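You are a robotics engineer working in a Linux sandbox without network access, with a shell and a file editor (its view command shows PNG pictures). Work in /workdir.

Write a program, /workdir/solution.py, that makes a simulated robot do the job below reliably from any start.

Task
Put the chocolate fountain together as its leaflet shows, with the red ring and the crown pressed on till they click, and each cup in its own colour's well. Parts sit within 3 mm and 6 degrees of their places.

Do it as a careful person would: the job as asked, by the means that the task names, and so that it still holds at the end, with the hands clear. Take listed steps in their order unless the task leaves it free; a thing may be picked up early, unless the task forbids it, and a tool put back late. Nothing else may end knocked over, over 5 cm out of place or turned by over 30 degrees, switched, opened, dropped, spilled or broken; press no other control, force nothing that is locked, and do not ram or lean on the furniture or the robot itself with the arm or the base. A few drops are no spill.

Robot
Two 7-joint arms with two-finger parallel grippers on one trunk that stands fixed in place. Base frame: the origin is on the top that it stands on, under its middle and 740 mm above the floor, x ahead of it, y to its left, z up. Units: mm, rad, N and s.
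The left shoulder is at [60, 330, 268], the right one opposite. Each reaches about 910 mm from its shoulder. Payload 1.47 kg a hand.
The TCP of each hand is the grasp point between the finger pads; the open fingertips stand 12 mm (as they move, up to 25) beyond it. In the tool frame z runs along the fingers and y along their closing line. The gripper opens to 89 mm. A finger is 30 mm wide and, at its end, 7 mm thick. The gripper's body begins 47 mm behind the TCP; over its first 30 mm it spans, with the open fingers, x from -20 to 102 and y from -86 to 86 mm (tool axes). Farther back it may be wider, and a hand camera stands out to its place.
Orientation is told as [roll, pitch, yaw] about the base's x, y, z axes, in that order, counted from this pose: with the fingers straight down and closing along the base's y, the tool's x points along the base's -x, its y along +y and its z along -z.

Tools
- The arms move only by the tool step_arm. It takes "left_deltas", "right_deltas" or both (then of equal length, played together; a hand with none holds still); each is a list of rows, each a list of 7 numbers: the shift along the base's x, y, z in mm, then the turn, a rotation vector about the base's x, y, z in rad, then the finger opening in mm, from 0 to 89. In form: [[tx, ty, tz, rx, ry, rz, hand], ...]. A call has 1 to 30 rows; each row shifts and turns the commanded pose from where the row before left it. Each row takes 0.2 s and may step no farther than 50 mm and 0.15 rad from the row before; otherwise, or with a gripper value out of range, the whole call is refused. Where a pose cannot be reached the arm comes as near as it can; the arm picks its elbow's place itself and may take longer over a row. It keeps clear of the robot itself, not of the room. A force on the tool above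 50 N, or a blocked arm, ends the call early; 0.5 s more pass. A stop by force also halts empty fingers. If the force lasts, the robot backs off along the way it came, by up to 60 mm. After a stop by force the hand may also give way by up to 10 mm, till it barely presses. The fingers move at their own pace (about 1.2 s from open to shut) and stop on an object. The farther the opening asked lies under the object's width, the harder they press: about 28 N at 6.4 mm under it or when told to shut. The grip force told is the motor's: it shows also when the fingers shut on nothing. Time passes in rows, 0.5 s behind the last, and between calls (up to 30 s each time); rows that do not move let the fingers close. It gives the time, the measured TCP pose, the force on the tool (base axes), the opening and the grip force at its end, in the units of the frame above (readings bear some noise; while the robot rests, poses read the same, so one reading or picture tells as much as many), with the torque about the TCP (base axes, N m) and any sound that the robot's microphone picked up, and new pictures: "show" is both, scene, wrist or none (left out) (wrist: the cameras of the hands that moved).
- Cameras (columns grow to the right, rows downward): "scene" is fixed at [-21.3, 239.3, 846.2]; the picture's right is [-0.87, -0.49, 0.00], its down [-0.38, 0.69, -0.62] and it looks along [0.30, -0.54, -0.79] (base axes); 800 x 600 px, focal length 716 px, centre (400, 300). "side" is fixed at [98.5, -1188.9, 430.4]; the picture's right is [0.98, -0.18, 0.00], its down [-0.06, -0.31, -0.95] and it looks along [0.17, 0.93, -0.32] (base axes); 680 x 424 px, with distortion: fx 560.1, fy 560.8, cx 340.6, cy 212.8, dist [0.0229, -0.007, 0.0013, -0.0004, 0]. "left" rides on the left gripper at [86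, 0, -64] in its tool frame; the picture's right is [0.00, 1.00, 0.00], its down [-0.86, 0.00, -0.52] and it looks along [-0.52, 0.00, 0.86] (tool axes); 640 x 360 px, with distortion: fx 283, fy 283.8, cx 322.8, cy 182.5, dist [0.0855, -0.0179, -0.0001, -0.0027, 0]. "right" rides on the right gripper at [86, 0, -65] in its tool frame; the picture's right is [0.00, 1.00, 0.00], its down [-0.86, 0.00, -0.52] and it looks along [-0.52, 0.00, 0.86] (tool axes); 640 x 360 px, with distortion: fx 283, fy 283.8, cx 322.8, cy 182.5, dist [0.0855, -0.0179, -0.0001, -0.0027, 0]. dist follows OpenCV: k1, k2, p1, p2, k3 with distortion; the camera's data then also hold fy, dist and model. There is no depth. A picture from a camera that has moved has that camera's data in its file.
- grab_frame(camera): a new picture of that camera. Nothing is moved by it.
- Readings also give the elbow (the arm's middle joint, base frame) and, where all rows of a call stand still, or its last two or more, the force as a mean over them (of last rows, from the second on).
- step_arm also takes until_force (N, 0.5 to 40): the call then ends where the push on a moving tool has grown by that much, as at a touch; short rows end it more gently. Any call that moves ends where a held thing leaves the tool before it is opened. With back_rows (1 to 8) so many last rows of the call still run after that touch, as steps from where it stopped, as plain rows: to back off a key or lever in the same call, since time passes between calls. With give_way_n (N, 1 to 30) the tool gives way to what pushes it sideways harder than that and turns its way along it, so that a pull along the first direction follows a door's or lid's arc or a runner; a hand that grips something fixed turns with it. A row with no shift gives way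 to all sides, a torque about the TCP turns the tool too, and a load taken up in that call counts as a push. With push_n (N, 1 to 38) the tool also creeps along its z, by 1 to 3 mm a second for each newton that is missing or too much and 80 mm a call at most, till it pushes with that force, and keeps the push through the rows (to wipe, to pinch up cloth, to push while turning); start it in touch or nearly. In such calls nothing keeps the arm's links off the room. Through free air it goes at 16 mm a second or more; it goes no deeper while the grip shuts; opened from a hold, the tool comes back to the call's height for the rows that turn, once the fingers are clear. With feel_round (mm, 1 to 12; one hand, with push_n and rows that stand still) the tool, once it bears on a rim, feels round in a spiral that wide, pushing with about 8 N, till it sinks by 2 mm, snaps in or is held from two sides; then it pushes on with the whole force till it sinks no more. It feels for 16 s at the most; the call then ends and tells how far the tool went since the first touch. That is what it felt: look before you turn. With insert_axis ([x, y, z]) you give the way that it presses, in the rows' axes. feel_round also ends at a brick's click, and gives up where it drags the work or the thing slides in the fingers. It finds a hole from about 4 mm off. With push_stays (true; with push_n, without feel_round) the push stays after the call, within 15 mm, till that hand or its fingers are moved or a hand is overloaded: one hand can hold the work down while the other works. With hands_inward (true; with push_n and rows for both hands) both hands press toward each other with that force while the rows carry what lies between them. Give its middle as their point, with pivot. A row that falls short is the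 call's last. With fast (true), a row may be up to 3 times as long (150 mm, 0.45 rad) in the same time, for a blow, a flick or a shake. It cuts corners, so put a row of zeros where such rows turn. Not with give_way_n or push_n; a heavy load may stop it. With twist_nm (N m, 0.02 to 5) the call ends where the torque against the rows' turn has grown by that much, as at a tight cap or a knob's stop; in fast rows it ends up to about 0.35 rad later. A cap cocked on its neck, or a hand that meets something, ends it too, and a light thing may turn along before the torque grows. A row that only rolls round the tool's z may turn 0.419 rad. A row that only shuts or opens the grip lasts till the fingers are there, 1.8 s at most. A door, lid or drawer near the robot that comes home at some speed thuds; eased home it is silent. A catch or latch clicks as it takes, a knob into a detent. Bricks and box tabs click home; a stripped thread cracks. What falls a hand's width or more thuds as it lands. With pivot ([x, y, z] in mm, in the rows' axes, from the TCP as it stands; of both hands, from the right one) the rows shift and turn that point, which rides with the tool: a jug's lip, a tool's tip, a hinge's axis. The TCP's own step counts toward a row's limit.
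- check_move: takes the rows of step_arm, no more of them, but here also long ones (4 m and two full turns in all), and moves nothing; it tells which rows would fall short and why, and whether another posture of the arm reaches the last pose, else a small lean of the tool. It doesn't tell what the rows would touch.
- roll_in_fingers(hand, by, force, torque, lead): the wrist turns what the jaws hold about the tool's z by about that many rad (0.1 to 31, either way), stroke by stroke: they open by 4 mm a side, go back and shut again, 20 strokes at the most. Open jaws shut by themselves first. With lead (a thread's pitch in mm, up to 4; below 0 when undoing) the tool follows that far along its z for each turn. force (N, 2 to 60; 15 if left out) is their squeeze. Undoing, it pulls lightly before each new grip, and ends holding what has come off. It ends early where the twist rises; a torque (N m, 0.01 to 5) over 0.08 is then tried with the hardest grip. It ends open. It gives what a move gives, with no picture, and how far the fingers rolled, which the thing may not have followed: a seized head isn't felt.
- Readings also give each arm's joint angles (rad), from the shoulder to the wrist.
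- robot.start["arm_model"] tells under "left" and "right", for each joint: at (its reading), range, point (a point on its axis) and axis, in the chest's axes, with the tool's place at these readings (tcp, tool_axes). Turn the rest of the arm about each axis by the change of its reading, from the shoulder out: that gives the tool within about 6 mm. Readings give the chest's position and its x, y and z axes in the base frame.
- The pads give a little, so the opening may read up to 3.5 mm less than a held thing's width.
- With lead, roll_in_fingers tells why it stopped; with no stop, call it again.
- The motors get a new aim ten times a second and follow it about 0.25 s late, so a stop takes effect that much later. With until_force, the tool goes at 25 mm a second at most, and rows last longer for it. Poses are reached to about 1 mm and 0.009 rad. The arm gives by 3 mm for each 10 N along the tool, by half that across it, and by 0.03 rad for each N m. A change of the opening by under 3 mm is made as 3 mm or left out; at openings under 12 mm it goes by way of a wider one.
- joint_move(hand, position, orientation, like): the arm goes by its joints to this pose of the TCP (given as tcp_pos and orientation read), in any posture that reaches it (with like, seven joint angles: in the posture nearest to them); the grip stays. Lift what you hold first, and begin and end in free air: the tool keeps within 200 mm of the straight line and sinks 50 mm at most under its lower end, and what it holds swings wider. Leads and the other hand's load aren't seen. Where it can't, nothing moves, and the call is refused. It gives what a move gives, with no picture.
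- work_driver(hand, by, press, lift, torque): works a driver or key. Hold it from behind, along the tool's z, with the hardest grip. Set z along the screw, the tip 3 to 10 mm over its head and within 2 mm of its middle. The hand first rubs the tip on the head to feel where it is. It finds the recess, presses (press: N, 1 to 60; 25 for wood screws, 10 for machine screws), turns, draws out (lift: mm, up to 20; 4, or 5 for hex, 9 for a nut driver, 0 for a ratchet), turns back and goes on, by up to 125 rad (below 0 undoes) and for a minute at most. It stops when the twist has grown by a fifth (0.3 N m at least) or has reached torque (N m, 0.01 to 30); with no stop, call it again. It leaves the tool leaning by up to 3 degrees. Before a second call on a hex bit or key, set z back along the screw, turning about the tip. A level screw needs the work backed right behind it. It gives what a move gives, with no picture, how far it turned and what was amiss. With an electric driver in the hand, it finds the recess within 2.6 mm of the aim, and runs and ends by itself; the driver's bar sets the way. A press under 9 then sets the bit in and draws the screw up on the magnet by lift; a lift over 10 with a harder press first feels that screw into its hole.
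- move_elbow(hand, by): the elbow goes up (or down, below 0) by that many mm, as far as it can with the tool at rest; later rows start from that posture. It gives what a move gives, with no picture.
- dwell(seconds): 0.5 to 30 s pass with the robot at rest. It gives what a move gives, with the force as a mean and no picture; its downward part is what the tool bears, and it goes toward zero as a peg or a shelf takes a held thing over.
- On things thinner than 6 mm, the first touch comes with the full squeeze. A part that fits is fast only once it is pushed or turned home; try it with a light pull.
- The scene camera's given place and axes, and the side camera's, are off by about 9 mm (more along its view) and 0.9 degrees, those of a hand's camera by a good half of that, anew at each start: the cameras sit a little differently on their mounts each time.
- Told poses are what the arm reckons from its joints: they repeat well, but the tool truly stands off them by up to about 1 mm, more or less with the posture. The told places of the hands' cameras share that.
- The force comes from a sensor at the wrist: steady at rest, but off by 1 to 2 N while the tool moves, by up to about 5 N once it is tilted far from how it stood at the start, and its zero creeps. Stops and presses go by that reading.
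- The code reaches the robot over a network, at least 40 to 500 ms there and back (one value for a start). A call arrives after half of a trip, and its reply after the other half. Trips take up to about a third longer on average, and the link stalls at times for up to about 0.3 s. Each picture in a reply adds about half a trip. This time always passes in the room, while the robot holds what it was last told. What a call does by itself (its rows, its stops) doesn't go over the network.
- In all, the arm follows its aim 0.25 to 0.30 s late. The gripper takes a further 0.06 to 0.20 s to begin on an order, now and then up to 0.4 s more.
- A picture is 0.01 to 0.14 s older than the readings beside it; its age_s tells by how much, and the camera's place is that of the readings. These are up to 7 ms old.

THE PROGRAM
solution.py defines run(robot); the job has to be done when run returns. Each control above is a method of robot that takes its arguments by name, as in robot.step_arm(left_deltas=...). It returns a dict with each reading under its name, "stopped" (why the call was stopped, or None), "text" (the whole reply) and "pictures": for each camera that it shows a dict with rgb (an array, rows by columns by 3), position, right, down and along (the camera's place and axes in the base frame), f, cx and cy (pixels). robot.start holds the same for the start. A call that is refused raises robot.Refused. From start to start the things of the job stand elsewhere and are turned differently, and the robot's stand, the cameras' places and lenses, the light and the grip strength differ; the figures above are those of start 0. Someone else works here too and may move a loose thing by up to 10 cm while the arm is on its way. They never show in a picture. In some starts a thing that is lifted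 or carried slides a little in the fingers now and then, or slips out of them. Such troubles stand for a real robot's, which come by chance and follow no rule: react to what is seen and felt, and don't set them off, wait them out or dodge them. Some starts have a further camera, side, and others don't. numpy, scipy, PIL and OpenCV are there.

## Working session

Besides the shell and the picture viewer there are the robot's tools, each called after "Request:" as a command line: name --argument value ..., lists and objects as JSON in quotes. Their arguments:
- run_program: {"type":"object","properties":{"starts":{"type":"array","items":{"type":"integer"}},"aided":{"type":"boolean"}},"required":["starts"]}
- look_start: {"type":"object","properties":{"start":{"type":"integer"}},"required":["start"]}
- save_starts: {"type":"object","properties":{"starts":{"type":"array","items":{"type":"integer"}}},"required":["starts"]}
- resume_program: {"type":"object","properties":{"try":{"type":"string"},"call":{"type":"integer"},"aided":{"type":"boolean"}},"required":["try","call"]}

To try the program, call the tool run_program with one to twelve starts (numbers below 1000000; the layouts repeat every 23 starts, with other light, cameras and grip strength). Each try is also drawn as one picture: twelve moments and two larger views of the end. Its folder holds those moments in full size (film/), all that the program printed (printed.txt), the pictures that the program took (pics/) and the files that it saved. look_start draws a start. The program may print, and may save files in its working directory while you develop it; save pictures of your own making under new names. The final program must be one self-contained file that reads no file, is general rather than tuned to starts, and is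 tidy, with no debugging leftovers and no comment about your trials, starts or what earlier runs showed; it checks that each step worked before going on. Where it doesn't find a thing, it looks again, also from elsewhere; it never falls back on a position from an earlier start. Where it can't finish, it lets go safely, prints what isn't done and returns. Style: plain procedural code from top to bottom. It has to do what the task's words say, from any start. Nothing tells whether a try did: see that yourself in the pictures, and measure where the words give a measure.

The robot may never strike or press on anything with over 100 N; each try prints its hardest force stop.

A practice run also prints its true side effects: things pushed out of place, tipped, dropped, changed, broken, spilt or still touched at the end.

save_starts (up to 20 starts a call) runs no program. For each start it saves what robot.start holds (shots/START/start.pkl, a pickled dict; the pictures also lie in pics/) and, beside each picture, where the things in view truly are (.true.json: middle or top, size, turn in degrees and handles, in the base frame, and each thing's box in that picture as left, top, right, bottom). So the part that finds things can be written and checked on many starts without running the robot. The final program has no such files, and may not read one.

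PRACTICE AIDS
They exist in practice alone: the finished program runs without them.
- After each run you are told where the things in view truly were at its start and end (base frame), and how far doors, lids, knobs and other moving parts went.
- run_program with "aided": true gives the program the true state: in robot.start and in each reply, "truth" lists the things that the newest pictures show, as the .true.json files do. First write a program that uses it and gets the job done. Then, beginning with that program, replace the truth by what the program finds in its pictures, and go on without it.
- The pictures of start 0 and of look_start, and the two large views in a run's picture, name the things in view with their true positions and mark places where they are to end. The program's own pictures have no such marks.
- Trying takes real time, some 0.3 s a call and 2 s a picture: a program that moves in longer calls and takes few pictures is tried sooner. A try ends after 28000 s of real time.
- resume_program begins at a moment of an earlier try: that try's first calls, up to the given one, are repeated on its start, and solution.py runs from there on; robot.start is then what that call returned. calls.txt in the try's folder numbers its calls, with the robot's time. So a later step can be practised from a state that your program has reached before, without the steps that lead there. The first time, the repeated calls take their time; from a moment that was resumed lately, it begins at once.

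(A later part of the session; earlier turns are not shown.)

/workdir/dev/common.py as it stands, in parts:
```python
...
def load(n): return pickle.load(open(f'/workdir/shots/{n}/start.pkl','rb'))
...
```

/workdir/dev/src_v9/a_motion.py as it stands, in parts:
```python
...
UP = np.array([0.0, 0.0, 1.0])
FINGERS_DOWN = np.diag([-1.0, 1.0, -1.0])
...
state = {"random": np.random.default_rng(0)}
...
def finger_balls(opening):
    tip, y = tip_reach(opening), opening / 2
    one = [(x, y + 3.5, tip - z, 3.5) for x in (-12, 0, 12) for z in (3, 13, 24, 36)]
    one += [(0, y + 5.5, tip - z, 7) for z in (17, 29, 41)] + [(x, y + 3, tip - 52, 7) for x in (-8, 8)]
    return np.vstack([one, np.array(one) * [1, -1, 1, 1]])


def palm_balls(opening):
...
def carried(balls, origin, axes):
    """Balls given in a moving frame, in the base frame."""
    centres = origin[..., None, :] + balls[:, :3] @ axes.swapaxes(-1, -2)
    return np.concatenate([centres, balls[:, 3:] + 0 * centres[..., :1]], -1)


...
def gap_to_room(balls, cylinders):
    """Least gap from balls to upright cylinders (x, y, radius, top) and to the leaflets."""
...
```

View /workdir/runs/034_start164/film.png

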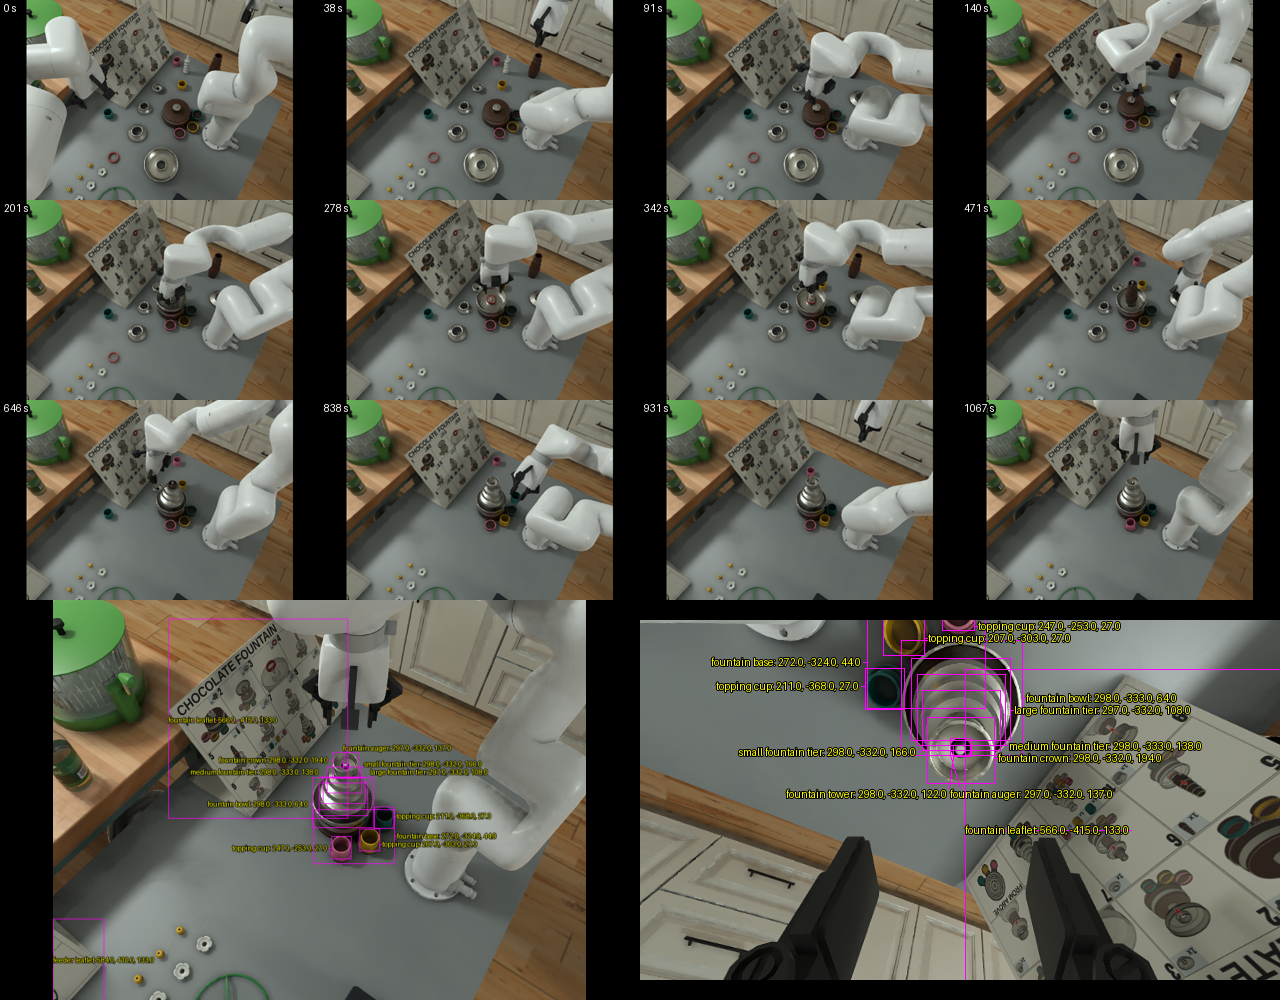

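```bash
cd /workdir && python3 - <<'E'
import pickle,glob,os
first=True
for r in ('021_start57','022_start69','023_start74','025_start104','025_start111','029_start126','022_start58','021_start50','029_start134'):
    L=pickle.load(open(f'runs/{r}/log.pkl','rb'))
    if isinstance(L,dict): L=L.get('LOG') or list(L.values())[0]
    print('==',r,[l[:70].split()[:3] for l in open(f'runs/{r}/notes.txt') if 'snap' in l and 'pressed' in l], [(l.split()[0],l.split()[2]) for l in open(f'runs/{r}/notes.txt') if ' lean ' in l][:6])
    last=None
    for i,p in enumerate(L):
        for t in p.get('truth') or []:
            if 'sealing' in t['name'] and 60<t['centre'][2]<76:
                if first: print(t); first=False
                key=(t['centre'][2],t.get('tilt'),t.get('turn',t.get('yaw')),tuple(t.get('size',())))
                if key!=last: print('  ',i,round(p['state']['clock']),p['tag'],t['centre'],key[1:])
                last=key
E
```

```text
== 021_start57 [['25', '225', 'pressed'], ['61', '572', 'pressed']] [('14', 'bowl'), ('20', 'ring'), ('26', 'auger'), ('32', 'tower'), ('38', 'large'), ('44', 'medium')]
{'name': 'sealing ring', 'centre': [272.0, -397.0, 71.0], 'size': [42.0, 44.0, 10.0], 'yaw': 104.0, 'tilt': 0, 'foot_top_z': [66.0, 76.0]}
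   26 229 fit_part [272.0, -397.0, 71.0] (0, 104.0, (42.0, 44.0, 10.0))
   87 1180 fit_part [271.0, -398.0, 72.0] (0, 107.0, (42.0, 44.0, 10.0))
== 022_start69 [['33', '268', 'pressed'], ['70', '685', 'pressed']] [('14', 'base'), ('20', 'bowl'), ('26', 'ring'), ('33', 'auger'), ('39', 'tower'), ('45', 'large')]
   32 251 fit_part [234.0, -171.0, 72.0] (0, 46.0, (42.0, 44.0, 10.0))
   34 282 go_down_to [234.0, -170.0, 71.0] (0, 45.0, (42.0, 44.0, 10.0))
   76 768 fit_part [234.0, -170.0, 72.0] (0, 46.0, (42.0, 44.0, 10.0))
== 023_start74 [['27', '267', 'pressed'], ['100', '926', 'pressed']] [('14', 'bowl'), ('20', 'ring'), ('27', 'auger'), ('33', 'tower'), ('39', 'large'), ('57', 'large')]
   26 250 fit_part [297.0, -269.0, 72.0] (0, 33.0, (42.0, 44.0, 10.0))
   28 277 go_down_to [297.0, -269.0, 71.0] (0, 35.0, (42.0, 44.0, 10.0))
   106 999 fit_part [297.0, -269.0, 72.0] (0, 37.0, (42.0, 44.0, 10.0))
== 025_start104 [['51', '417', 'pressed'], ['88', '846', 'pressed']] [('14', 'base'), ('20', 'bowl'), ('38', 'bowl'), ('44', 'ring'), ('51', 'auger'), ('57', 'tower')]
   50 403 fit_part [307.0, -335.0, 72.0] (0, 164.0, (42.0, 44.0, 10.0))
   52 433 go_down_to [307.0, -335.0, 71.0] (0, 163.0, (42.0, 44.0, 10.0))
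   94 931 fit_part [307.0, -335.0, 72.0] (0, 164.0, (42.0, 44.0, 10.0))
== 025_start111 [['31', '343', 'pressed'], ['69', '892', 'pressed']] [('14', 'base'), ('20', 'bowl'), ('26', 'ring'), ('32', 'auger'), ('38', 'tower'), ('44', 'large')]
   32 350 fit_part [309.0, -320.0, 71.0] (0, 24.0, (42.0, 44.0, 10.0))
   75 972 fit_part [310.0, -320.0, 72.0] (0, 29.0, (42.0, 44.0, 10.0))
== 029_start126 [['31', '310', 'pressed'], ['69', '812', 'pressed']] [('14', 'base'), ('20', 'bowl'), ('26', 'ring'), ('32', 'auger'), ('38', 'tower'), ('44', 'large')]
   32 318 fit_part [272.0, -440.0, 71.0] (0, 104.0, (42.0, 44.0, 10.0))
   81 963 fit_part [272.0, -440.0, 72.0] (0, 104.0, (42.0, 44.0, 10.0))
== 022_start58 [['33', '292', 'pressed'], ['70', '699', 'pressed']] [('14', 'base'), ('20', 'bowl'), ('26', 'ring'), ('33', 'auger'), ('39', 'tower'), ('45', 'large')]
   32 274 fit_part [305.0, -335.0, 72.0] (0, -101.0, (42.0, 44.0, 10.0))
   34 302 go_down_to [305.0, -335.0, 71.0] (0, -101.0, (42.0, 44.0, 10.0))
== 021_start50 [] [('14', 'base'), ('20', 'bowl'), ('26', 'ring')]
   32 282 fit_part [284.0, -342.0, 72.0] (0, 104.0, (42.0, 44.0, 10.0))
== 029_start134 [['73', '948', 'pressed']] [('14', 'base'), ('20', 'bowl'), ('26', 'ring'), ('36', 'auger'), ('42', 'tower'), ('48', 'large')]
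   32 329 fit_part [304.0, -315.0, 72.0] (0, 61.0, (42.0, 44.0, 10.0))
   37 478 go_down_to [303.0, -314.0, 72.0] (0, -24.0, (42.0, 44.0, 10.0))
   48 635 fit_part [303.0, -314.0, 72.0] (0, -25.0, (42.0, 44.0, 10.0))
```

```bash
cd /workdir; python3 - <<'E'
import pickle,glob,os
for r,lo in (('021_start57',84),('022_start69',73),('023_start74',103),('025_start104',91),('025_start111',72),('029_start126',78)):
    L=pickle.load(open(f'runs/{r}/log.pkl','rb'))
    if isinstance(L,dict): L=L.get('LOG') or list(L.values())[0]
    print('==',r)
    for i in range(lo-3,min(lo+6,len(L))):
        p=L[i]; T={t['name']:t for t in p.get('truth') or []}
        f=lambda n: (T[n]['centre'],T[n]['foot_top_z'],T[n]['yaw'],T[n]['tilt']) if n in T else None
        g=lambda n: (T[n]['centre'][:2],T[n]['yaw']) if n in T else None
        print('  ',i,round(p['state']['clock']),p['tag'][:8],'ring',f('sealing ring'),'base',g('fountain base'),'bowl',g('fountain bowl'))
    print(''.join(l[:170].rstrip()+'\n' for l in open(f'runs/{r}/notes.txt') if lo-1<=int(l.split()[0])<=lo+3 and any(k in l for k in('lean','lowered','pressed','felt','blocked','stop'))))
E
```

```text
== 021_start57
   81 1090 views_of ring ([272.0, -397.0, 71.0], [66.0, 76.0], 104.0, 0) base ([245.0, -400.0], -85.0) bowl ([272.0, -397.0], -5.0)
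   82 1117 grasp ring ([272.0, -397.0, 71.0], [66.0, 76.0], 104.0, 0) base ([245.0, -400.0], -85.0) bowl ([272.0, -397.0], -5.0)
   83 1124 grasp ring ([272.0, -397.0, 71.0], [66.0, 76.0], 104.0, 0) base ([245.0, -400.0], -85.0) bowl ([272.0, -397.0], -5.0)
   84 1132 grasp ring ([272.0, -397.0, 71.0], [66.0, 76.0], 104.0, 0) base ([245.0, -400.0], -85.0) bowl ([272.0, -397.0], -5.0)
   85 1145 insert ring ([272.0, -397.0, 71.0], [66.0, 76.0], 104.0, 0) base ([245.0, -400.0], -85.0) bowl ([272.0, -397.0], -5.0)
   86 1149 insert ring ([272.0, -397.0, 71.0], [66.0, 76.0], 104.0, 0) base ([245.0, -400.0], -85.0) bowl ([272.0, -397.0], -5.0)
   87 1180 fit_part ring ([271.0, -398.0, 72.0], [67.0, 77.0], 107.0, 0) base ([244.0, -401.0], -84.0) bowl ([271.0, -398.0], -3.0)
   88 1194 grasp ring ([271.0, -398.0, 72.0], [67.0, 77.0], 107.0, 0) base ([244.0, -401.0], -84.0) bowl ([271.0, -398.0], -3.0)
   89 1202 grasp ring ([271.0, -398.0, 72.0], [67.0, 77.0], 107.0, 0) base ([244.0, -401.0], -84.0) bowl ([271.0, -398.0], -3.0)Traceback (most recent call last):
  File "<stdin>", line 11, in <module>
  File "<stdin>", line 11, in <genexpr>
ValueError: invalid literal for int() with base 10: 'the'
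```

```bash
cd /workdir && python3 - <<'E'
import pickle,glob,os
for r,lo in (('021_start57',87),('022_start69',76),('023_start74',106),('025_start104',94),('025_start111',75),('029_start126',81)):
    L=pickle.load(open(f'runs/{r}/log.pkl','rb'))
    if isinstance(L,dict): L=L.get('LOG') or list(L.values())[0]
    print('==',r)
    for i in range(lo-2,min(lo+1,len(L))):
        p=L[i]; T={t['name']:t for t in p.get('truth') or []}
        f=lambda n: (T[n]['centre'],T[n]['yaw']) if n in T else None
        print('  ',i,round(p['state']['clock']),p['tag'][:8],'ring',f('sealing ring'),'base',f('fountain base'),'bowl',f('fountain bowl'),'crown',f('fountain crown'), 'q',[round(x,1) for x in p['state']['right_orientation']])
    print(''.join(l[:190].rstrip()+'\n' for l in open(f'runs/{r}/notes.txt') if l.split() and l.split()[0].isdigit() and lo-6<=int(l.split()[0])<=lo and any(k in l for k in('lean','lowered','pressed','felt','blocked','stop','carried'))))
E
```

```text
== 021_start57
   85 1145 insert ring ([272.0, -397.0, 71.0], 104.0) base ([245.0, -400.0, 44.0], -85.0) bowl ([272.0, -397.0, 64.0], -5.0) crown ([273.0, -398.0, 194.0], 10.0) q [-0.0, -0.7, -1.7]
   86 1149 insert ring ([272.0, -397.0, 71.0], 104.0) base ([245.0, -400.0, 44.0], -85.0) bowl ([272.0, -397.0, 64.0], -5.0) crown ([273.0, -398.0, 194.0], 10.0) q [-0.0, -0.7, -1.7]
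   87 1180 fit_part ring ([271.0, -398.0, 72.0], 107.0) base ([244.0, -401.0, 44.0], -84.0) bowl ([271.0, -398.0, 64.0], -3.0) crown ([271.0, -398.0, 194.0], 13.0) q [-0.0, -0.7, -1.7]
 81 1090 pink cup lean -0.70 0.23
 86 1155    lowered True [0.3 -0.9 7.7]
 86 1159    pressed [193.7 -347.6 12.9]  [[1.0, -4.0, 7.0], [1.0, -5.0, 9.0], [0.0, -3.0, 1.0]] None
 86 1176    lowered False [0.1 -2.4 2.2]
 87 1180 yellow cup lean 0.85 8.53

== 022_start69
   74 731 insert ring ([234.0, -170.0, 71.0], 45.0) base ([209.0, -180.0, 44.0], -69.0) bowl ([234.0, -170.0, 64.0], 161.0) crown ([233.0, -170.0, 194.0], -32.0) q [0.0, -0.5, -0.7]
   75 736 insert ring ([234.0, -170.0, 71.0], 45.0) base ([209.0, -180.0, 44.0], -69.0) bowl ([234.0, -170.0, 64.0], 161.0) crown ([233.0, -170.0, 194.0], -32.0) q [-0.0, -0.5, -0.7]
   76 768 fit_part ring ([234.0, -170.0, 72.0], 46.0) base ([209.0, -180.0, 44.0], -69.0) bowl ([234.0, -170.0, 64.0], 161.0) crown ([234.0, -170.0, 194.0], -32.0) q [0.0, -0.5, -0.7]
 70  685    pressed [0.0 0.1 -1.7] snap 8 [[-2, -1, 11], [-1, -1, 13], [-1, -1, 14], [-3, -2, 16]]
 70  689 yellow cup lean -0.50 0.95
 73  728    carried True True 3.03 [(0.02, 0, 65), (0.07, 1, 95), (0.1, 0, 185), (0.14, 0, 154), (0.13, 1, 110)] None
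 75  741    lowered True [0.6 0.3 8.1]
 75  744    pressed [-0.5 0.1 -0.1]  3 [[0, 0, 4], [0, -1, 8], [0, -2, 11]]
 75  746    lowered True [0.0 0.5 7.9]
 75  748    pressed [0.0 0.2 -0.1]  3 [[0, 0, 4], [0, -1, 8], [0, -2, 12]]
 75  750    lowered True [-0.1 0.8 7.8]
 75  760    felt [151.4 -208.3 8.5]
 75  761    lowered True [4.7 -3.3 -1.9]
 75  763    pressed [-0.6 0.7 -0.4]  2 [[0, 1, 7], [-1, -2, 12]]
 76  768 teal cup lean 0.85 4.32

== 023_start74
   104 980 insert ring ([297.0, -269.0, 71.0], 35.0) base ([270.0, -272.0, 44.0], -85.0) bowl ([298.0, -269.0, 64.0], -168.0) crown ([298.0, -269.0, 194.0], 19.0) q [0.0, 0.7, 1.9]
   105 983 insert ring ([297.0, -269.0, 71.0], 35.0) base ([270.0, -272.0, 44.0], -85.0) bowl ([298.0, -269.0, 64.0], -168.0) crown ([298.0, -269.0, 194.0], 19.0) q [0.0, 0.7, 1.9]
   106 999 fit_part ring ([297.0, -269.0, 72.0], 37.0) base ([270.0, -272.0, 44.0], -85.0) bowl ([297.0, -270.0, 64.0], -168.0) crown ([297.0, -269.0, 194.0], 19.0) q [0.0, 0.7, 1.9]
100  926    pressed [-0.4 0.0 -1.7] snap 14 [[-4, 0, 24], [-3, 0, 25], [-4, -1, 26], [-2, 0, 26]]
100  933 yellow cup lean 0.70 2.23
103  975    carried True True 3.17 [(0.01, 1, 140), (0.01, 0, 230), (0.01, 1, 229), (0.03, 1, 230), (0.1, 1, 140)] None
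105  992    lowered True [0.5 -0.6 -3.5]
105  994    pressed [0.1 0.2 -0.1]  2 [[0, 0, 4], [-1, -1, 8]]
106  999 teal cup lean 0.70 10.00

== 025_start104
   92 896 insert ring ([307.0, -335.0, 71.0], 163.0) base ([281.0, -339.0, 44.0], -81.0) bowl ([307.0, -335.0, 64.0], -41.0) crown ([308.0, -335.0, 194.0], 168.0) q [0.0, 0.7, -1.7]
   93 902 insert ring ([307.0, -335.0, 71.0], 163.0) base ([281.0, -339.0, 44.0], -81.0) bowl ([307.0, -335.0, 64.0], -41.0) crown ([308.0, -335.0, 194.0], 168.0) q [0.0, 0.7, -1.7]
   94 931 fit_part ring ([307.0, -335.0, 72.0], 164.0) base ([281.0, -339.0, 44.0], -81.0) bowl ([307.0, -335.0, 64.0], -43.0) crown ([307.0, -335.0, 194.0], 166.0) q [-0.0, 0.7, -1.7]
 88  846    pressed [-0.2 0.3 -1.9] snap 15 [[-3, 0, 24], [-2, 0, 24], [-2, 0, 26], [-5, 1, 29]]
 88  853 yellow cup lean 0.70 2.38
 91  893    carried True True 2.79 [(0.08, 0, 170), (0.06, 0, 170), (0.05, 1, 170), (0.05, 1, 155), (0.04, 0, 110)] None
 93  910    lowered True [1.0 -0.2 6.7]
 93  913    pressed [-0.8 -0.5 -1.7]  4 [[1, 0, 4], [-1, 1, 8], [-3, 1, 10], [-2, 0, 12]]
 93  915    lowered True [0.9 -0.2 6.0]
 93  917    pressed [0.1 -0.1 -0.1]  2 [[0, 0, 4], [-3, 0, 11]]
 93  919    lowered True [1.6 0.1 6.5]
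 93  923    felt [213.6 -348.1 8.5]
 93  924    lowered True [0.3 0.1 -2.1]
 93  926    pressed [0.6 0.3 -0.1]  3 [[5, 2, 4], [2, 1, 7], [3, 0, 10]]
 94  931 pink cup lean 0.70 10.00

== 025_start111
   73 942 insert ring ([309.0, -320.0, 71.0], 24.0) base ([282.0, -320.0, 44.0], -91.0) bowl ([310.0, -320.0, 64.0], -35.0) crown ([310.0, -320.0, 194.0], -84.0) q [0.0, 0.8, 1.7]
   74 947 insert ring ([309.0, -320.0, 71.0], 24.0) base ([282.0, -320.0, 44.0], -91.0) bowl ([310.0, -320.0, 64.0], -35.0) crown ([310.0, -320.0, 194.0], -84.0) q [0.0, 0.8, 1.8]
   75 972 fit_part ring ([310.0, -320.0, 72.0], 29.0) base ([282.0, -320.0, 44.0], -91.0) bowl ([309.0, -320.0, 64.0], -33.0) crown ([310.0, -320.0, 194.0], -82.0) q [0.0, 0.8, 1.7]
 69  892    pressed [0.0 0.2 -1.0] snap 8 [[-1, 1, 11], [-2, 1, 13], [-2, 0, 14], [-3, 1, 15]]
 69  898 yellow cup lean 0.85 1.77
 72  937    carried True True 3.17 [(0.01, 1, 155), (0.03, 1, 185), (0.06, 1, 185), (0.03, 1, 185), (0.01, 1, 125)] None
 74  957    lowered True [0.7 -0.7 7.8]
 74  961    pressed [0.0 -0.4 -3.4]  3 [[3, -2, 2], [2, -3, 2], [3, -2, 2]]
 74  963    lowered True [0.9 -1.1 1.4]
 74  965    pressed [0.6 -0.1 -0.1]  2 [[2, 0, 6], [2, -1, 10]]
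 75  972 teal cup lean 0.70 10.00

== 029_start126
   79 935 insert ring ([272.0, -440.0, 71.0], 104.0) base ([245.0, -439.0, 44.0], -93.0) bowl ([273.0, -440.0, 64.0], -25.0) crown ([272.0, -440.0, 194.0], -4.0) q [0.0, 0.7, 1.2]
   80 942 insert ring ([272.0, -440.0, 71.0], 104.0) base ([245.0, -439.0, 44.0], -93.0) bowl ([273.0, -440.0, 64.0], -25.0) crown ([272.0, -440.0, 194.0], -4.0) q [0.0, 0.7, 1.2]
   81 963 fit_part ring ([272.0, -440.0, 72.0], 104.0) base ([245.0, -439.0, 44.0], -93.0) bowl ([272.0, -440.0, 64.0], -23.0) crown ([272.0, -441.0, 194.0], -3.0) q [-0.0, 0.7, 1.2]
 75  888 pink cup lean 0.70 2.76
 78  932    carried True True 2.98 [(0.04, 1, 154), (0.07, 1, 231), (0.11, 1, 229), (0.15, 1, 230), (0.17, 1, 125)] None
 80  952    lowered True [0.0 -0.8 -0.3]
 80  956    pressed [-0.1 0.0 -0.2]  3 [[0, 1, 3], [0, 1, 6], [0, 1, 9]]
 81  963 teal cup lean 0.70 10.00
```

```bash
cd /workdir; sed -n 1,372p src/a_motion.py
```

```text
"""Assemble the chocolate fountain with the right arm and its hand camera. Units: mm, rad, N."""
import cv2
import numpy as np
from scipy.ndimage import gaussian_filter1d
from scipy.optimize import least_squares, linear_sum_assignment
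from scipy.spatial.transform import Rotation

UP = np.array([0.0, 0.0, 1.0])
FINGERS_DOWN = np.diag([-1.0, 1.0, -1.0])

# ---------------------------------------------------------------- the arm

SHOULDER = {"left": np.array([60.0, 330, 268]), "right": np.array([60.0, -330, 268])}
MIRROR = {"left": np.array([-1, 1, -1, 1, -1, 1, -1]), "right": np.ones(7)}
UPPER_ARM = np.array([52.5, 0, 293])
FOREARM = np.array([-77.5, 0, 342.5])
WRIST_TO_TCP = np.array([-76, 0, 246.8])
JOINT_LOW = np.array([-2.95, -1.75, -2.95, 0.3, -2.95, -1.55, -2.92])
JOINT_HIGH = np.array([2.95, 1.75, 2.95, 3.0, 2.95, 2.9, 2.92])
# Capsules round the links: link, one end, other end, radius.
CAPSULES = [
    (0, (0, 0, -260), (0, 0, -190), 70), (0, (0, 0, -160), (0, 0, -130), 58),
    (1, (0, 5, -108), (0, -8, 0), 56), (1, (0, 0, -40), (0, 31, 0), 52),
    (2, (0, 76, 0), (0, 74, 100), 52), (2, (0, 60, 105), (0, 0, 110), 48), (2, (0, 0, 40), (0, 0, 170), 44),
    (3, (0, 0, 170), (52, 5, 293), 46),
    (4, (0, 5, 0), (0, -70, 0), 43), (4, (0, -65, 0), (-70, -50, 70), 36), (4, (-77, 0, 90), (-77, 0, 170), 42),
    (5, (0, 0, -170), (0, -55, -70), 38), (5, (0, -55, -70), (0, -55, 0), 32),
    (6, (0, -40, 0), (5, 7, 0), 42), (6, (0, 0, 0), (-76, 0, 0), 38), (6, (-76, 0, -10), (-76, 0, 80), 39),
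]
ARM_BALLS = np.array([(link, *point, radius) for link, a, b, radius in CAPSULES
                      for point in np.linspace(a, b, int(np.linalg.norm(np.subtract(a, b)) / 32) + 2)])
ARM_LINK = ARM_BALLS[:, 0].astype(int)
SELF_MARGIN, ENOUGH_ROOM = 15, 15

state = {"random": np.random.default_rng(0)}


def first(items):
    return items[0]


def turn(axis, angle):
    """Rotation matrices about the x (0), y (1) or z (2) axis."""
    angle = np.asarray(angle, float)
    i, j = (axis + 1) % 3, (axis + 2) % 3
    out = np.zeros(angle.shape + (3, 3))
    out[..., axis, axis] = 1
    out[..., i, i] = out[..., j, j] = np.cos(angle)
    out[..., j, i] = np.sin(angle)
    out[..., i, j] = -np.sin(angle)
    return out


def link_frames(q, hand="right"):
    """Origins and axes of the foot, the six links and the tool."""
    q = np.asarray(q, float) * MIRROR[hand] + [0, 0, 0, 0, 0, 0, np.pi]
    axes = [turn(2, 0 * q[..., 0])]
    for j in range(7):
        axes.append(axes[-1] @ turn(1 if j % 2 else 2, q[..., j]))
    shoulder = SHOULDER[hand] + 0 * q[..., :3]
    elbow = shoulder + axes[3] @ UPPER_ARM
    wrist = elbow + axes[4] @ FOREARM
    tcp = wrist + axes[6] @ WRIST_TO_TCP
    return np.stack([shoulder] * 4 + [elbow, wrist, wrist, tcp], -2), np.stack(axes, -3)


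def postures(tcp, axes):
    """Postures of the right arm for each of these tool poses, with the index of the pose that each reaches."""
    q7 = np.linspace(-2.85, 2.85, 58)
    link6 = axes[:, None] @ turn(2, -q7 - np.pi)
    d = np.einsum("nkji,nj->nki", link6, SHOULDER["right"] - tcp) + WRIST_TO_TCP
    a, b = np.linalg.norm(UPPER_ARM), np.linalg.norm(FOREARM)
    bend = np.arccos(UPPER_ARM[2] / a) + np.arccos(FOREARM[2] / b)
    found = []
    with np.errstate(invalid="ignore"):
        q4 = np.arccos(((d * d).sum(-1) - a * a - b * b) / (2 * a * b)) + bend
        u = -FOREARM - turn(1, -q4) @ UPPER_ARM
        roll = np.arcsin(-d[..., 1] / u[..., 0])
        for q5 in (roll, np.pi - roll):
            q6 = np.arctan2(u[..., 0] * np.cos(q5), u[..., 2]) - np.arctan2(d[..., 0], d[..., 2])
            m = link6 @ turn(1, -q6) @ turn(2, -q5) @ turn(1, -q4)
            for s in (1, -1):
                found.append(np.stack([np.arctan2(s * m[..., 1, 2], s * m[..., 0, 2]), s * np.arccos(m[..., 2, 2]),
                                       np.arctan2(s * m[..., 2, 1], -s * m[..., 2, 0]), q4, q5, q6, q7 + 0 * q4], -1))
        q = (np.concatenate(found, 1) + np.pi) % (2 * np.pi) - np.pi
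    allowed = ((q > JOINT_LOW) & (q < JOINT_HIGH)).all(-1)
    return q[allowed], np.nonzero(allowed)[0]


def follow(q, tcp, axes):
    """The postures once the tool has gone on to these poses with least motion of the joints, and which got there."""
    for _ in range(30):
        origins, frames = link_frames(q)
        error = np.hstack([tcp - origins[:, 7], 150 * np.cross(frames[:, 7], axes, axis=-2).sum(-1)])
        size = np.linalg.norm(error, axis=1) + 1e-9
        if size.max() < 1:
            break
        spin = np.stack([frames[:, j + 1, :, 1 if j % 2 else 2] for j in range(7)], 1)
        jacobian = np.concatenate([np.cross(spin, origins[:, 7:] - origins[:, 1:]), 300 * spin], -1)
        wanted = (error * np.minimum(20 / size, 1)[:, None])[..., None]
        q = q + (jacobian @ np.linalg.solve(jacobian.swapaxes(1, 2) @ jacobian + 10 * np.eye(6), wanted))[..., 0]
    return q, size < 3


def tip_reach(opening):
    """How far the fingertips stand beyond the TCP."""
    return np.sqrt(55 ** 2 - (opening / 2 - 9) ** 2) - 30


def finger_balls(opening):
    tip, y = tip_reach(opening), opening / 2
    one = [(x, y + 3.5, tip - z, 3.5) for x in (-12, 0, 12) for z in (3, 13, 24, 36)]
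    one += [(0, y + 5.5, tip - z, 7) for z in (17, 29, 41)] + [(x, y + 3, tip - 52, 7) for x in (-8, 8)]
    return np.vstack([one, np.array(one) * [1, -1, 1, 1]])


def palm_balls(opening):
    tip, y = tip_reach(opening), opening / 2
    side = [(0, y + 17, tip - 55, 9), (0, y + 31, tip - 72, 13), (0, y + 18, tip - 83, 10), (-9, 39, -58, 10),
            (9, 39, -58, 10), (0, 28, -69, 22), (0, 22, -95, 28), (0, 13, -125, 33)]
    middle = [(0, 0, -69, 22), (-37, 0, -88, 20), (-37, 0, -103, 20), (89, 0, -73, 17), (70, 0, -97, 10),
              (52, 0, -108, 10), (0, 0, -160, 39)]
    return np.vstack([side, np.array(side) * [1, -1, 1, 1], middle])


def carried(balls, origin, axes):
    """Balls given in a moving frame, in the base frame."""
    centres = origin[..., None, :] + balls[:, :3] @ axes.swapaxes(-1, -2)
    return np.concatenate([centres, balls[:, 3:] + 0 * centres[..., :1]], -1)


def arm_balls(q, hand="right"):
    origins, axes = link_frames(q, hand)
    local = ARM_BALLS[:, 1:] * [1, -1 if hand == "left" else 1, 1, 1]
    return np.concatenate([carried(local[ARM_LINK == k], origins[..., k, :], axes[..., k, :, :]) for k in range(7)], -2)


def gap_between(a, b):
    """Least gap between two sets of balls."""
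    a, b = a.astype(np.float32), b.astype(np.float32)
    p, q = a[..., :3], b[..., :3]
    square = (p * p).sum(-1)[..., None] + (q * q).sum(-1)[..., None, :] - 2 * p @ q.swapaxes(-1, -2)
    return (np.sqrt(np.abs(square)) - a[..., 3:] - b[..., None, :, 3]).min((-1, -2))


def gap_to_room(balls, cylinders):
    """Least gap from balls to upright cylinders (x, y, radius, top) and to the leaflets."""
    x, y, z, radius = np.moveaxis(balls.astype(np.float32), -1, 0)
    gap = np.full(x.shape, 999, np.float32)
    for cx, cy, r, top in np.array(cylinders, np.float32).reshape(-1, 4):
        side, over = np.hypot(x - cx, y - cy) - r, z - top
        gap = np.minimum(gap, np.where((side > 0) & (over > 0), np.hypot(side, over), np.maximum(side, over)))
    for foot_x, foot_y, half_width in state["leaflets"]:
        face = (foot_x - x) * 0.85 + z * 0.53
        gap = np.minimum(gap, np.maximum(np.maximum(face, z - 270), np.abs(y - foot_y) - half_width))
        gap = np.minimum(gap, np.maximum(foot_x + 160 - x, z - 380))
    return (gap - radius).min(-1)


def hand_clearance(tcp, axes, opening, cylinders, load=None):
    """Clearance of the hand and what it holds; the palm has to stay well above the table as well."""
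    palm, fingers = carried(palm_balls(opening), tcp, axes), carried(finger_balls(opening), tcp, axes)
    gap = np.minimum(gap_to_room(palm, cylinders), gap_to_room(fingers, cylinders) + 6)
    if load is not None:
        gap = np.minimum(gap, gap_to_room(carried(load, tcp, axes), cylinders))
    return np.minimum(gap, (palm[..., 2] - palm[..., 3]).min(-1) - 8)


def arm_clearance(q, opening, cylinders, load=None):
    """Clearance of the right arm from the room, from itself and from the left arm."""
    origins, axes = link_frames(q)
    arm = arm_balls(q)
    hand = np.vstack([palm_balls(opening), finger_balls(opening)[::3]] + ([] if load is None else [load]))
    hand = carried(hand, origins[:, 7], axes[:, 7])
    moving = arm[:, ARM_LINK >= 2]
    wrist = np.concatenate([arm[:, ARM_LINK == 6], hand], 1)
    own = np.min([gap_between(arm[:, ARM_LINK <= 3], wrist), gap_between(arm[:, ARM_LINK <= 2], arm[:, ARM_LINK == 5]),
                  gap_between(arm[:, ARM_LINK <= 1], arm[:, ARM_LINK == 4])], 0)
    other = gap_between(np.concatenate([moving[:, ::2], hand[:, :23]], 1), state["left arm"])
    limits = np.minimum(q - JOINT_LOW, JOINT_HIGH - q).min(-1)
    return np.min([gap_to_room(moving, cylinders) - 12, (moving[..., 2] - moving[..., 3]).min(-1) - 35,
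                   own - SELF_MARGIN, other - 35, 8 + 200 * limits], 0)


def free_postures(axes, lines, opening, cylinders, penalty):
    """Ways for the arm to follow one of several lines of points, each line with its own tool orientation.

    Returns the postures at the end of the line and, for each, its line's index, its clearance and a cost."""
    room = hand_clearance(lines, axes[:, None], opening, cylinders).min(1)
    roomy = np.nonzero(room > 0)[0]
    q, index = postures(lines[roomy, 0], axes[roomy])
    index = roomy[index]
    gap, awkward = room[index], 0.5 * np.abs(q[:, [2, 4]]).sum(1) + 4 * (np.abs(q[:, 6]) > 2.4)
    for k in range(lines.shape[1]):
        if len(q):
            q, reached = follow(q, lines[index, k], axes[index])
            gap = np.minimum(gap, arm_clearance(q, opening, cylinders)) - 999 * ~reached
            merit = np.minimum(gap, ENOUGH_ROOM) - penalty[index]
            kept = np.nonzero((gap > 0) & (merit > merit.max() - 10))[0]
            kept = kept[np.argsort(gap[kept])[::-1][::len(kept) // 400 + 1]]
            q, index, gap, awkward = q[kept], index[kept], gap[kept], awkward[kept]
    return q, index, gap, awkward + penalty[index] - np.minimum(gap, ENOUGH_ROOM)


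def joint_distance(a, b):
    return np.abs(a - b) @ [1, 1, 2, 1, 2, 1, 0.7]


def links_apart(a, b):
    """How far the elbow, the wrist or the tool stand apart in two postures."""
    return np.linalg.norm(link_frames(a)[0] - link_frames(b)[0], axis=-1).max()


# ---------------------------------------------------------------- moving

def joints():
    return np.array(state["reading"]["right_joint angles"], float)


def tool_pose(hand="right"):
    reading = state["reading"]
    return (np.array(reading[hand + "_tcp_pos"], float),
            Rotation.from_euler("xyz", reading[hand + "_orientation"]).as_matrix() @ FINGERS_DOWN)


def rows_for(shift, spin, opening, step):
    count = int(max(np.linalg.norm(shift) / step, np.linalg.norm(spin) / 0.1)) + 1
    return [[*(np.r_[shift, spin] / count).tolist(), float(opening)]] * count


def report_stop():
    """Tells of a move that met something; whether a part is still held is checked by the steps that carry it."""
    reason = state["reading"]["stopped"].split(";")[0]
    if "held thing" not in reason:
        print(f"A move ended early at {tool_pose()[0].round()}: {reason}")


def play(robot, rows, hand="right", **options):
    """Plays rows; tells whether they ran to their end."""
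    for k in range(0, len(rows), 30):
        state["reading"] = robot.step_arm(**{hand + "_deltas": rows[k:k + 30]}, **options)
        state["heard"] += str(state["reading"].get("heard", ""))
        if np.abs(state["reading"][hand + "_force"]).max() > 45 or "force" in str(state["reading"]["stopped"]) and "until_force" not in options: print("   STOP", sys._getframe(1).f_code.co_name, sys._getframe(2).f_code.co_name, state["reading"]["stopped"], state["reading"][hand + "_force"])  # DEV
        if state["reading"]["stopped"]:
            if not options:
                report_stop()
            return False
    return True


def move_to(robot, tcp, axes=None, step=25, **options):
    """Moves the right tool in a straight line; tells whether nothing stopped it."""
    here, here_axes = tool_pose()
    spin = np.zeros(3) if axes is None else Rotation.from_matrix(axes @ here_axes.T).as_rotvec()
    return play(robot, rows_for(tcp - here, spin, state["opening"], step), **options)


def settle_at(robot, tcp, axes):
    """Corrects the tool's pose till the readings agree with it."""
    for _ in range(3):
        here, here_axes = tool_pose()
        if np.linalg.norm(here - tcp) < 0.5 and np.abs(here_axes - axes).max() < 0.005:
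            break
        move_to(robot, tcp, axes, step=10)
    return np.linalg.norm(tool_pose()[0] - tcp) < 2


def set_opening(robot, opening):
    state["opening"] = opening
    play(robot, [[0, 0, 0, 0, 0, 0, float(opening)]])


def park_left_arm(robot):
    here = tool_pose("left")[0]
    lift = np.array([0, 0, max(380 - here[2], 0)])
    away = np.array([300, 430, 380]) - here - lift
    play(robot, rows_for(lift, np.zeros(3), 89, 40) + rows_for(away, np.zeros(3), 89, 40), "left")
    q = state["reading"]["left_joint angles"]
    state["left arm"] = np.vstack([arm_balls(q, "left"), carried(palm_balls(89), *tool_pose("left"))])[::2]


def route_clearance(route, cylinders, load):
    """Clearance along a route through joint space; more is asked of its middle than of its ends."""
    q = np.vstack([np.linspace(a, b, int(np.abs(b - a).max() / 0.07) + 2) for a, b in zip(route, route[1:])])
    origins, axes = link_frames(q)
    tcp, opening = origins[:, 7], state["reading"]["right_gripper_width"]
    from_ends = np.minimum(*(np.linalg.norm(origins[:, 4:] - origins[k, 4:], axis=-1).max(1) for k in (0, -1)))
    hand = hand_clearance(tcp, axes[:, 7], opening, cylinders, load)
    arm = arm_clearance(q, opening, cylinders, load)
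    low = carried(finger_balls(opening) if load is None else load, tcp, axes[:, 7])
    height = (low[..., 2] - low[..., 3]).min(1)
    slack = np.inf
    for gap, wanted in ((hand, 35), (arm, 10), (height, 150)):
        floor = min(gap[0], gap[-1], wanted) - 3
        slack = min(slack, (gap - np.minimum(floor + 0.15 * np.maximum(from_ends - 40, 0), wanted - 3)).min())
    return slack


def find_route(start, goal, cylinders, load):
    """A clear route through joint space, by way of one or two more postures if need be."""
    random = state["random"]
    route, slack = [start, goal], route_clearance([start, goal], cylinders, load)
    for k in range(1500):
        if slack >= 0:
            break
        if k % 2 and len(route) > 2:
            vias = [via + random.normal(0, 0.1, 7) for via in route[1:-1]]
        else:
            vias = [start + t * (goal - start) + random.normal(0, min(0.15 + k / 300, 0.9), 7)
                    for t in ([0.5] if k % 4 else [0.2, 0.8])]
        trial = [start, *np.clip(vias, JOINT_LOW, JOINT_HIGH), goal]
        trial_slack = route_clearance(trial, cylinders, load)
        if trial_slack > slack:
            route, slack = trial, trial_slack
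    if slack < 0: print("   route", k, round(float(slack), 1))  # DEV
    return route if slack > -8 else None


def step_joints(robot, q):
    """One move by the joints towards a posture; tells whether the robot accepted it."""
    origins, axes = link_frames(q)
    orientation = Rotation.from_matrix(axes[7] @ FINGERS_DOWN).as_euler("xyz")
    try:
        state["reading"] = robot.joint_move(hand="right", position=origins[7].tolist(),
                                            orientation=orientation.tolist(), like=q.tolist())
    except robot.Refused:
        print("   refused", joints().round(2), q.round(2), str(sys.exc_info()[1])[:160])  # DEV
        return False
    if links_apart(joints(), q) > 50 or state["reading"]["stopped"]: print("   landed off", round(links_apart(joints(), q)), (joints() - q).round(2), q.round(2), state["reading"]["stopped"])  # DEV
    if state["reading"]["stopped"]:
        report_stop()
    return True


def travel(robot, goal, cylinders, load=None):
    """Goes to a posture in short moves by the joints; plans anew where the arm strays from the route."""
    route = None
    for _ in range(40):
        route = route or find_route(joints(), goal, cylinders, load)
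        if route is None:
            return False
        here, target = route[:2]
        length = np.abs(target - here)[:6].max() + 1e-6
        for stride in (0.8, 0.4, 0.55, 0.25, 0.12):
            share = 1 / np.ceil(length / stride)
            route[0] = here + share * (target - here)
            if step_joints(robot, route[0]):
                break
        else:
            return False
        if state["reading"]["stopped"]:
            return False
        if links_apart(joints(), route[0]) > 60:
            if share == 1 and len(route) == 2:
                return False
            route = None
        elif share == 1:
            route = route[1:]
            if len(route) == 1:
                return True
    return False


def go_to_any(robot, axes, points, opening, cylinders, penalty):
    """Takes the empty hand to the handiest of several poses; tells whether it got there."""
    q, _, _, cost = free_postures(axes, points[:, None], opening, cylinders, penalty)
    cost = cost + 0.25 * joint_distance(q, joints())
    for _ in range(2):
        if len(q) and travel(robot, q[np.argmin(cost)], cylinders):
            return True
        cost = cost + 20 * (joint_distance(q, q[np.argmin(cost)]) < 2) if len(q) else cost
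    return False
```

```bash
cd /workdir/dev && cat > t_gap.py <<'E'
from fin import *
import pickle
rows=[]
for d in sorted(glob.glob('/workdir/runs/02[1239]*')+glob.glob('/workdir/runs/033*')+glob.glob('/workdir/runs/025*')):
    st=int(d.split('start')[1])
    if st>=1000 or not os.path.exists(d+'/log.pkl'): continue
    L=pickle.load(open(d+'/log.pkl','rb'))
    if isinstance(L,dict): L=L.get('LOG') or list(L.values())[0]
    tr=lambda p:{t['name']:t for t in p.get('truth') or []}
    for i,p in enumerate(L):
        if p['tag']!='fit_part' or L[i-1]['tag']!='insert': continue
        T,T0=tr(p),tr(L[i-1])
        if not all(k in T and k in T0 for k in('fountain bowl','sealing ring')): continue
        tcp=np.array(p['state']['right_tcp_pos']); A=Rotation.from_euler('xyz',p['state']['right_orientation']).as_matrix()@FINGERS_DOWN
        c=np.array(T0['fountain bowl']['centre'][:2])
        if np.hypot(*(tcp[:2]-c))<60 or T0['fountain bowl']['centre'][2]<60: continue
        state['leaflets']=[]
        line=tcp-np.arange(0,81,2)[:,None]*UP
        cyl=[(*c,66,78),(*c,52,108)]
        g=lambda balls: gap_to_room(carried(balls,line,A),cyl).min()
        out=(tcp[:2]-c)/np.hypot(*(tcp[:2]-c))
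        rows.append((g(finger_balls(48)),g(finger_balls(38)),g(palm_balls(48)),st,T['sealing ring']['centre'][2]-T0['sealing ring']['centre'][2],T['fountain bowl']['yaw']-T0['fountain bowl']['yaw'],T['sealing ring']['yaw']-T0['sealing ring']['yaw'],-A[:2,2]@out,abs(A[:2,1]@out),np.hypot(*(tcp[:2]-[60,-330]))))
rows.sort()
print('f48 f38 palm start dring dbowl dyaw outward closing-radial col')
for r in rows[:34]: print(' '.join(f'{v:6.1f}' for v in r))
print(len(rows),[ (round(r[0],1),r[3:7]) for r in rows[34:] if r[4] or abs(r[5])>1])
E
python3 t_gap.py
```

```text
f48 f38 palm start dring dbowl dyaw outward closing-radial col
  -6.0   -1.5    4.7  104.0    1.0   -2.0    1.0    0.3    0.9  157.7
  -5.5   -1.0    3.1   58.0    0.0   -1.0    0.0    0.3    0.9  154.9
  -4.4    0.3    3.0  111.0    1.0    2.0    5.0    0.3    0.9  156.7
  -4.3   -0.6   15.4   73.0    0.0    0.0    0.0    0.4    0.8  148.8
  -4.0    0.6    4.2  127.0    0.0   -2.0    0.0    0.3    0.9  155.7
  -3.8    0.4    9.8   57.0    1.0    2.0    3.0    0.3    0.9  136.4
  -3.7    0.9    3.5   74.0    1.0    0.0    2.0    0.3    0.9  154.5
  -3.2    1.2    8.6   59.0    0.0    0.0    0.0    0.3    0.9  144.4
  -2.9    0.8   16.8   49.0    0.0    0.0    0.0    0.4    0.8  138.9
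  -2.9   -0.2   23.5   56.0    0.0    0.0    0.0    0.5    0.7  142.7
  -2.8    1.6    7.9   68.0    0.0   -1.0    0.0    0.3    0.9  149.0
  -2.6    2.1    3.7  134.0    0.0    0.0    0.0    0.3    0.9  150.3
  -2.6    2.0    6.9   77.0    0.0    1.0    0.0    0.3    0.9  148.9
  -2.5    1.7   11.6  126.0    1.0    2.0    0.0    0.3    0.9  152.2
  -2.1    1.8   10.6   69.0    1.0    0.0    1.0    0.3    0.8  152.7
  -2.0    1.6   21.3   72.0    0.0    0.0    0.0    0.5    0.8  148.5
  -1.8    1.2    9.7   63.0    0.0   -1.0    0.0    0.2    0.7  145.2
  -1.7    1.9   18.8   72.0    0.0    0.0    0.0    0.4    0.8  154.1
  -1.0    2.4   15.6   51.0    0.0    1.0    0.0    0.3    0.8  149.1
  -0.9    2.6   23.6  161.0    0.0    0.0    0.0    0.5    0.8  149.9
  -0.8    2.8   18.6   79.0    0.0    0.0    0.0    0.4    0.8  148.9
  -0.7    3.0   21.8   67.0    0.0    0.0    0.0    0.4    0.8  148.8
  -0.4    2.7   26.0   56.0    0.0    0.0    0.0    0.5    0.7  136.6
  -0.3    3.2   23.5   69.0    0.0    0.0    0.0    0.5    0.8  149.1
  -0.1    3.6   13.9  161.0    0.0    0.0    0.0    0.3    0.8  154.3
   0.3    3.0   28.3   49.0    0.0   -1.0    0.0    0.5    0.7  144.6
   0.9    3.5   31.4   79.0    0.0    0.0    0.0    0.6    0.7  151.7
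   1.1    3.3   16.3   88.0    0.0    0.0    0.0    0.2    0.6  150.3
   2.2    4.5   34.1   67.0    0.0    0.0    0.0    0.6    0.6  155.3
   2.7    5.3   33.2   64.0    0.0    0.0    0.0    0.6    0.7  180.2
   2.8    5.4   32.9   73.0    0.0    0.0    0.0    0.5    0.7  155.0
   2.8    4.8   37.0   77.0    0.0    0.0    0.0    0.6    0.6  160.0
   2.9    5.6   32.9   59.0    0.0    0.0    0.0    0.6    0.7  154.3
   3.3    5.0   34.8   68.0    0.0    0.0    0.0    0.5    0.6  166.3
92 []
```

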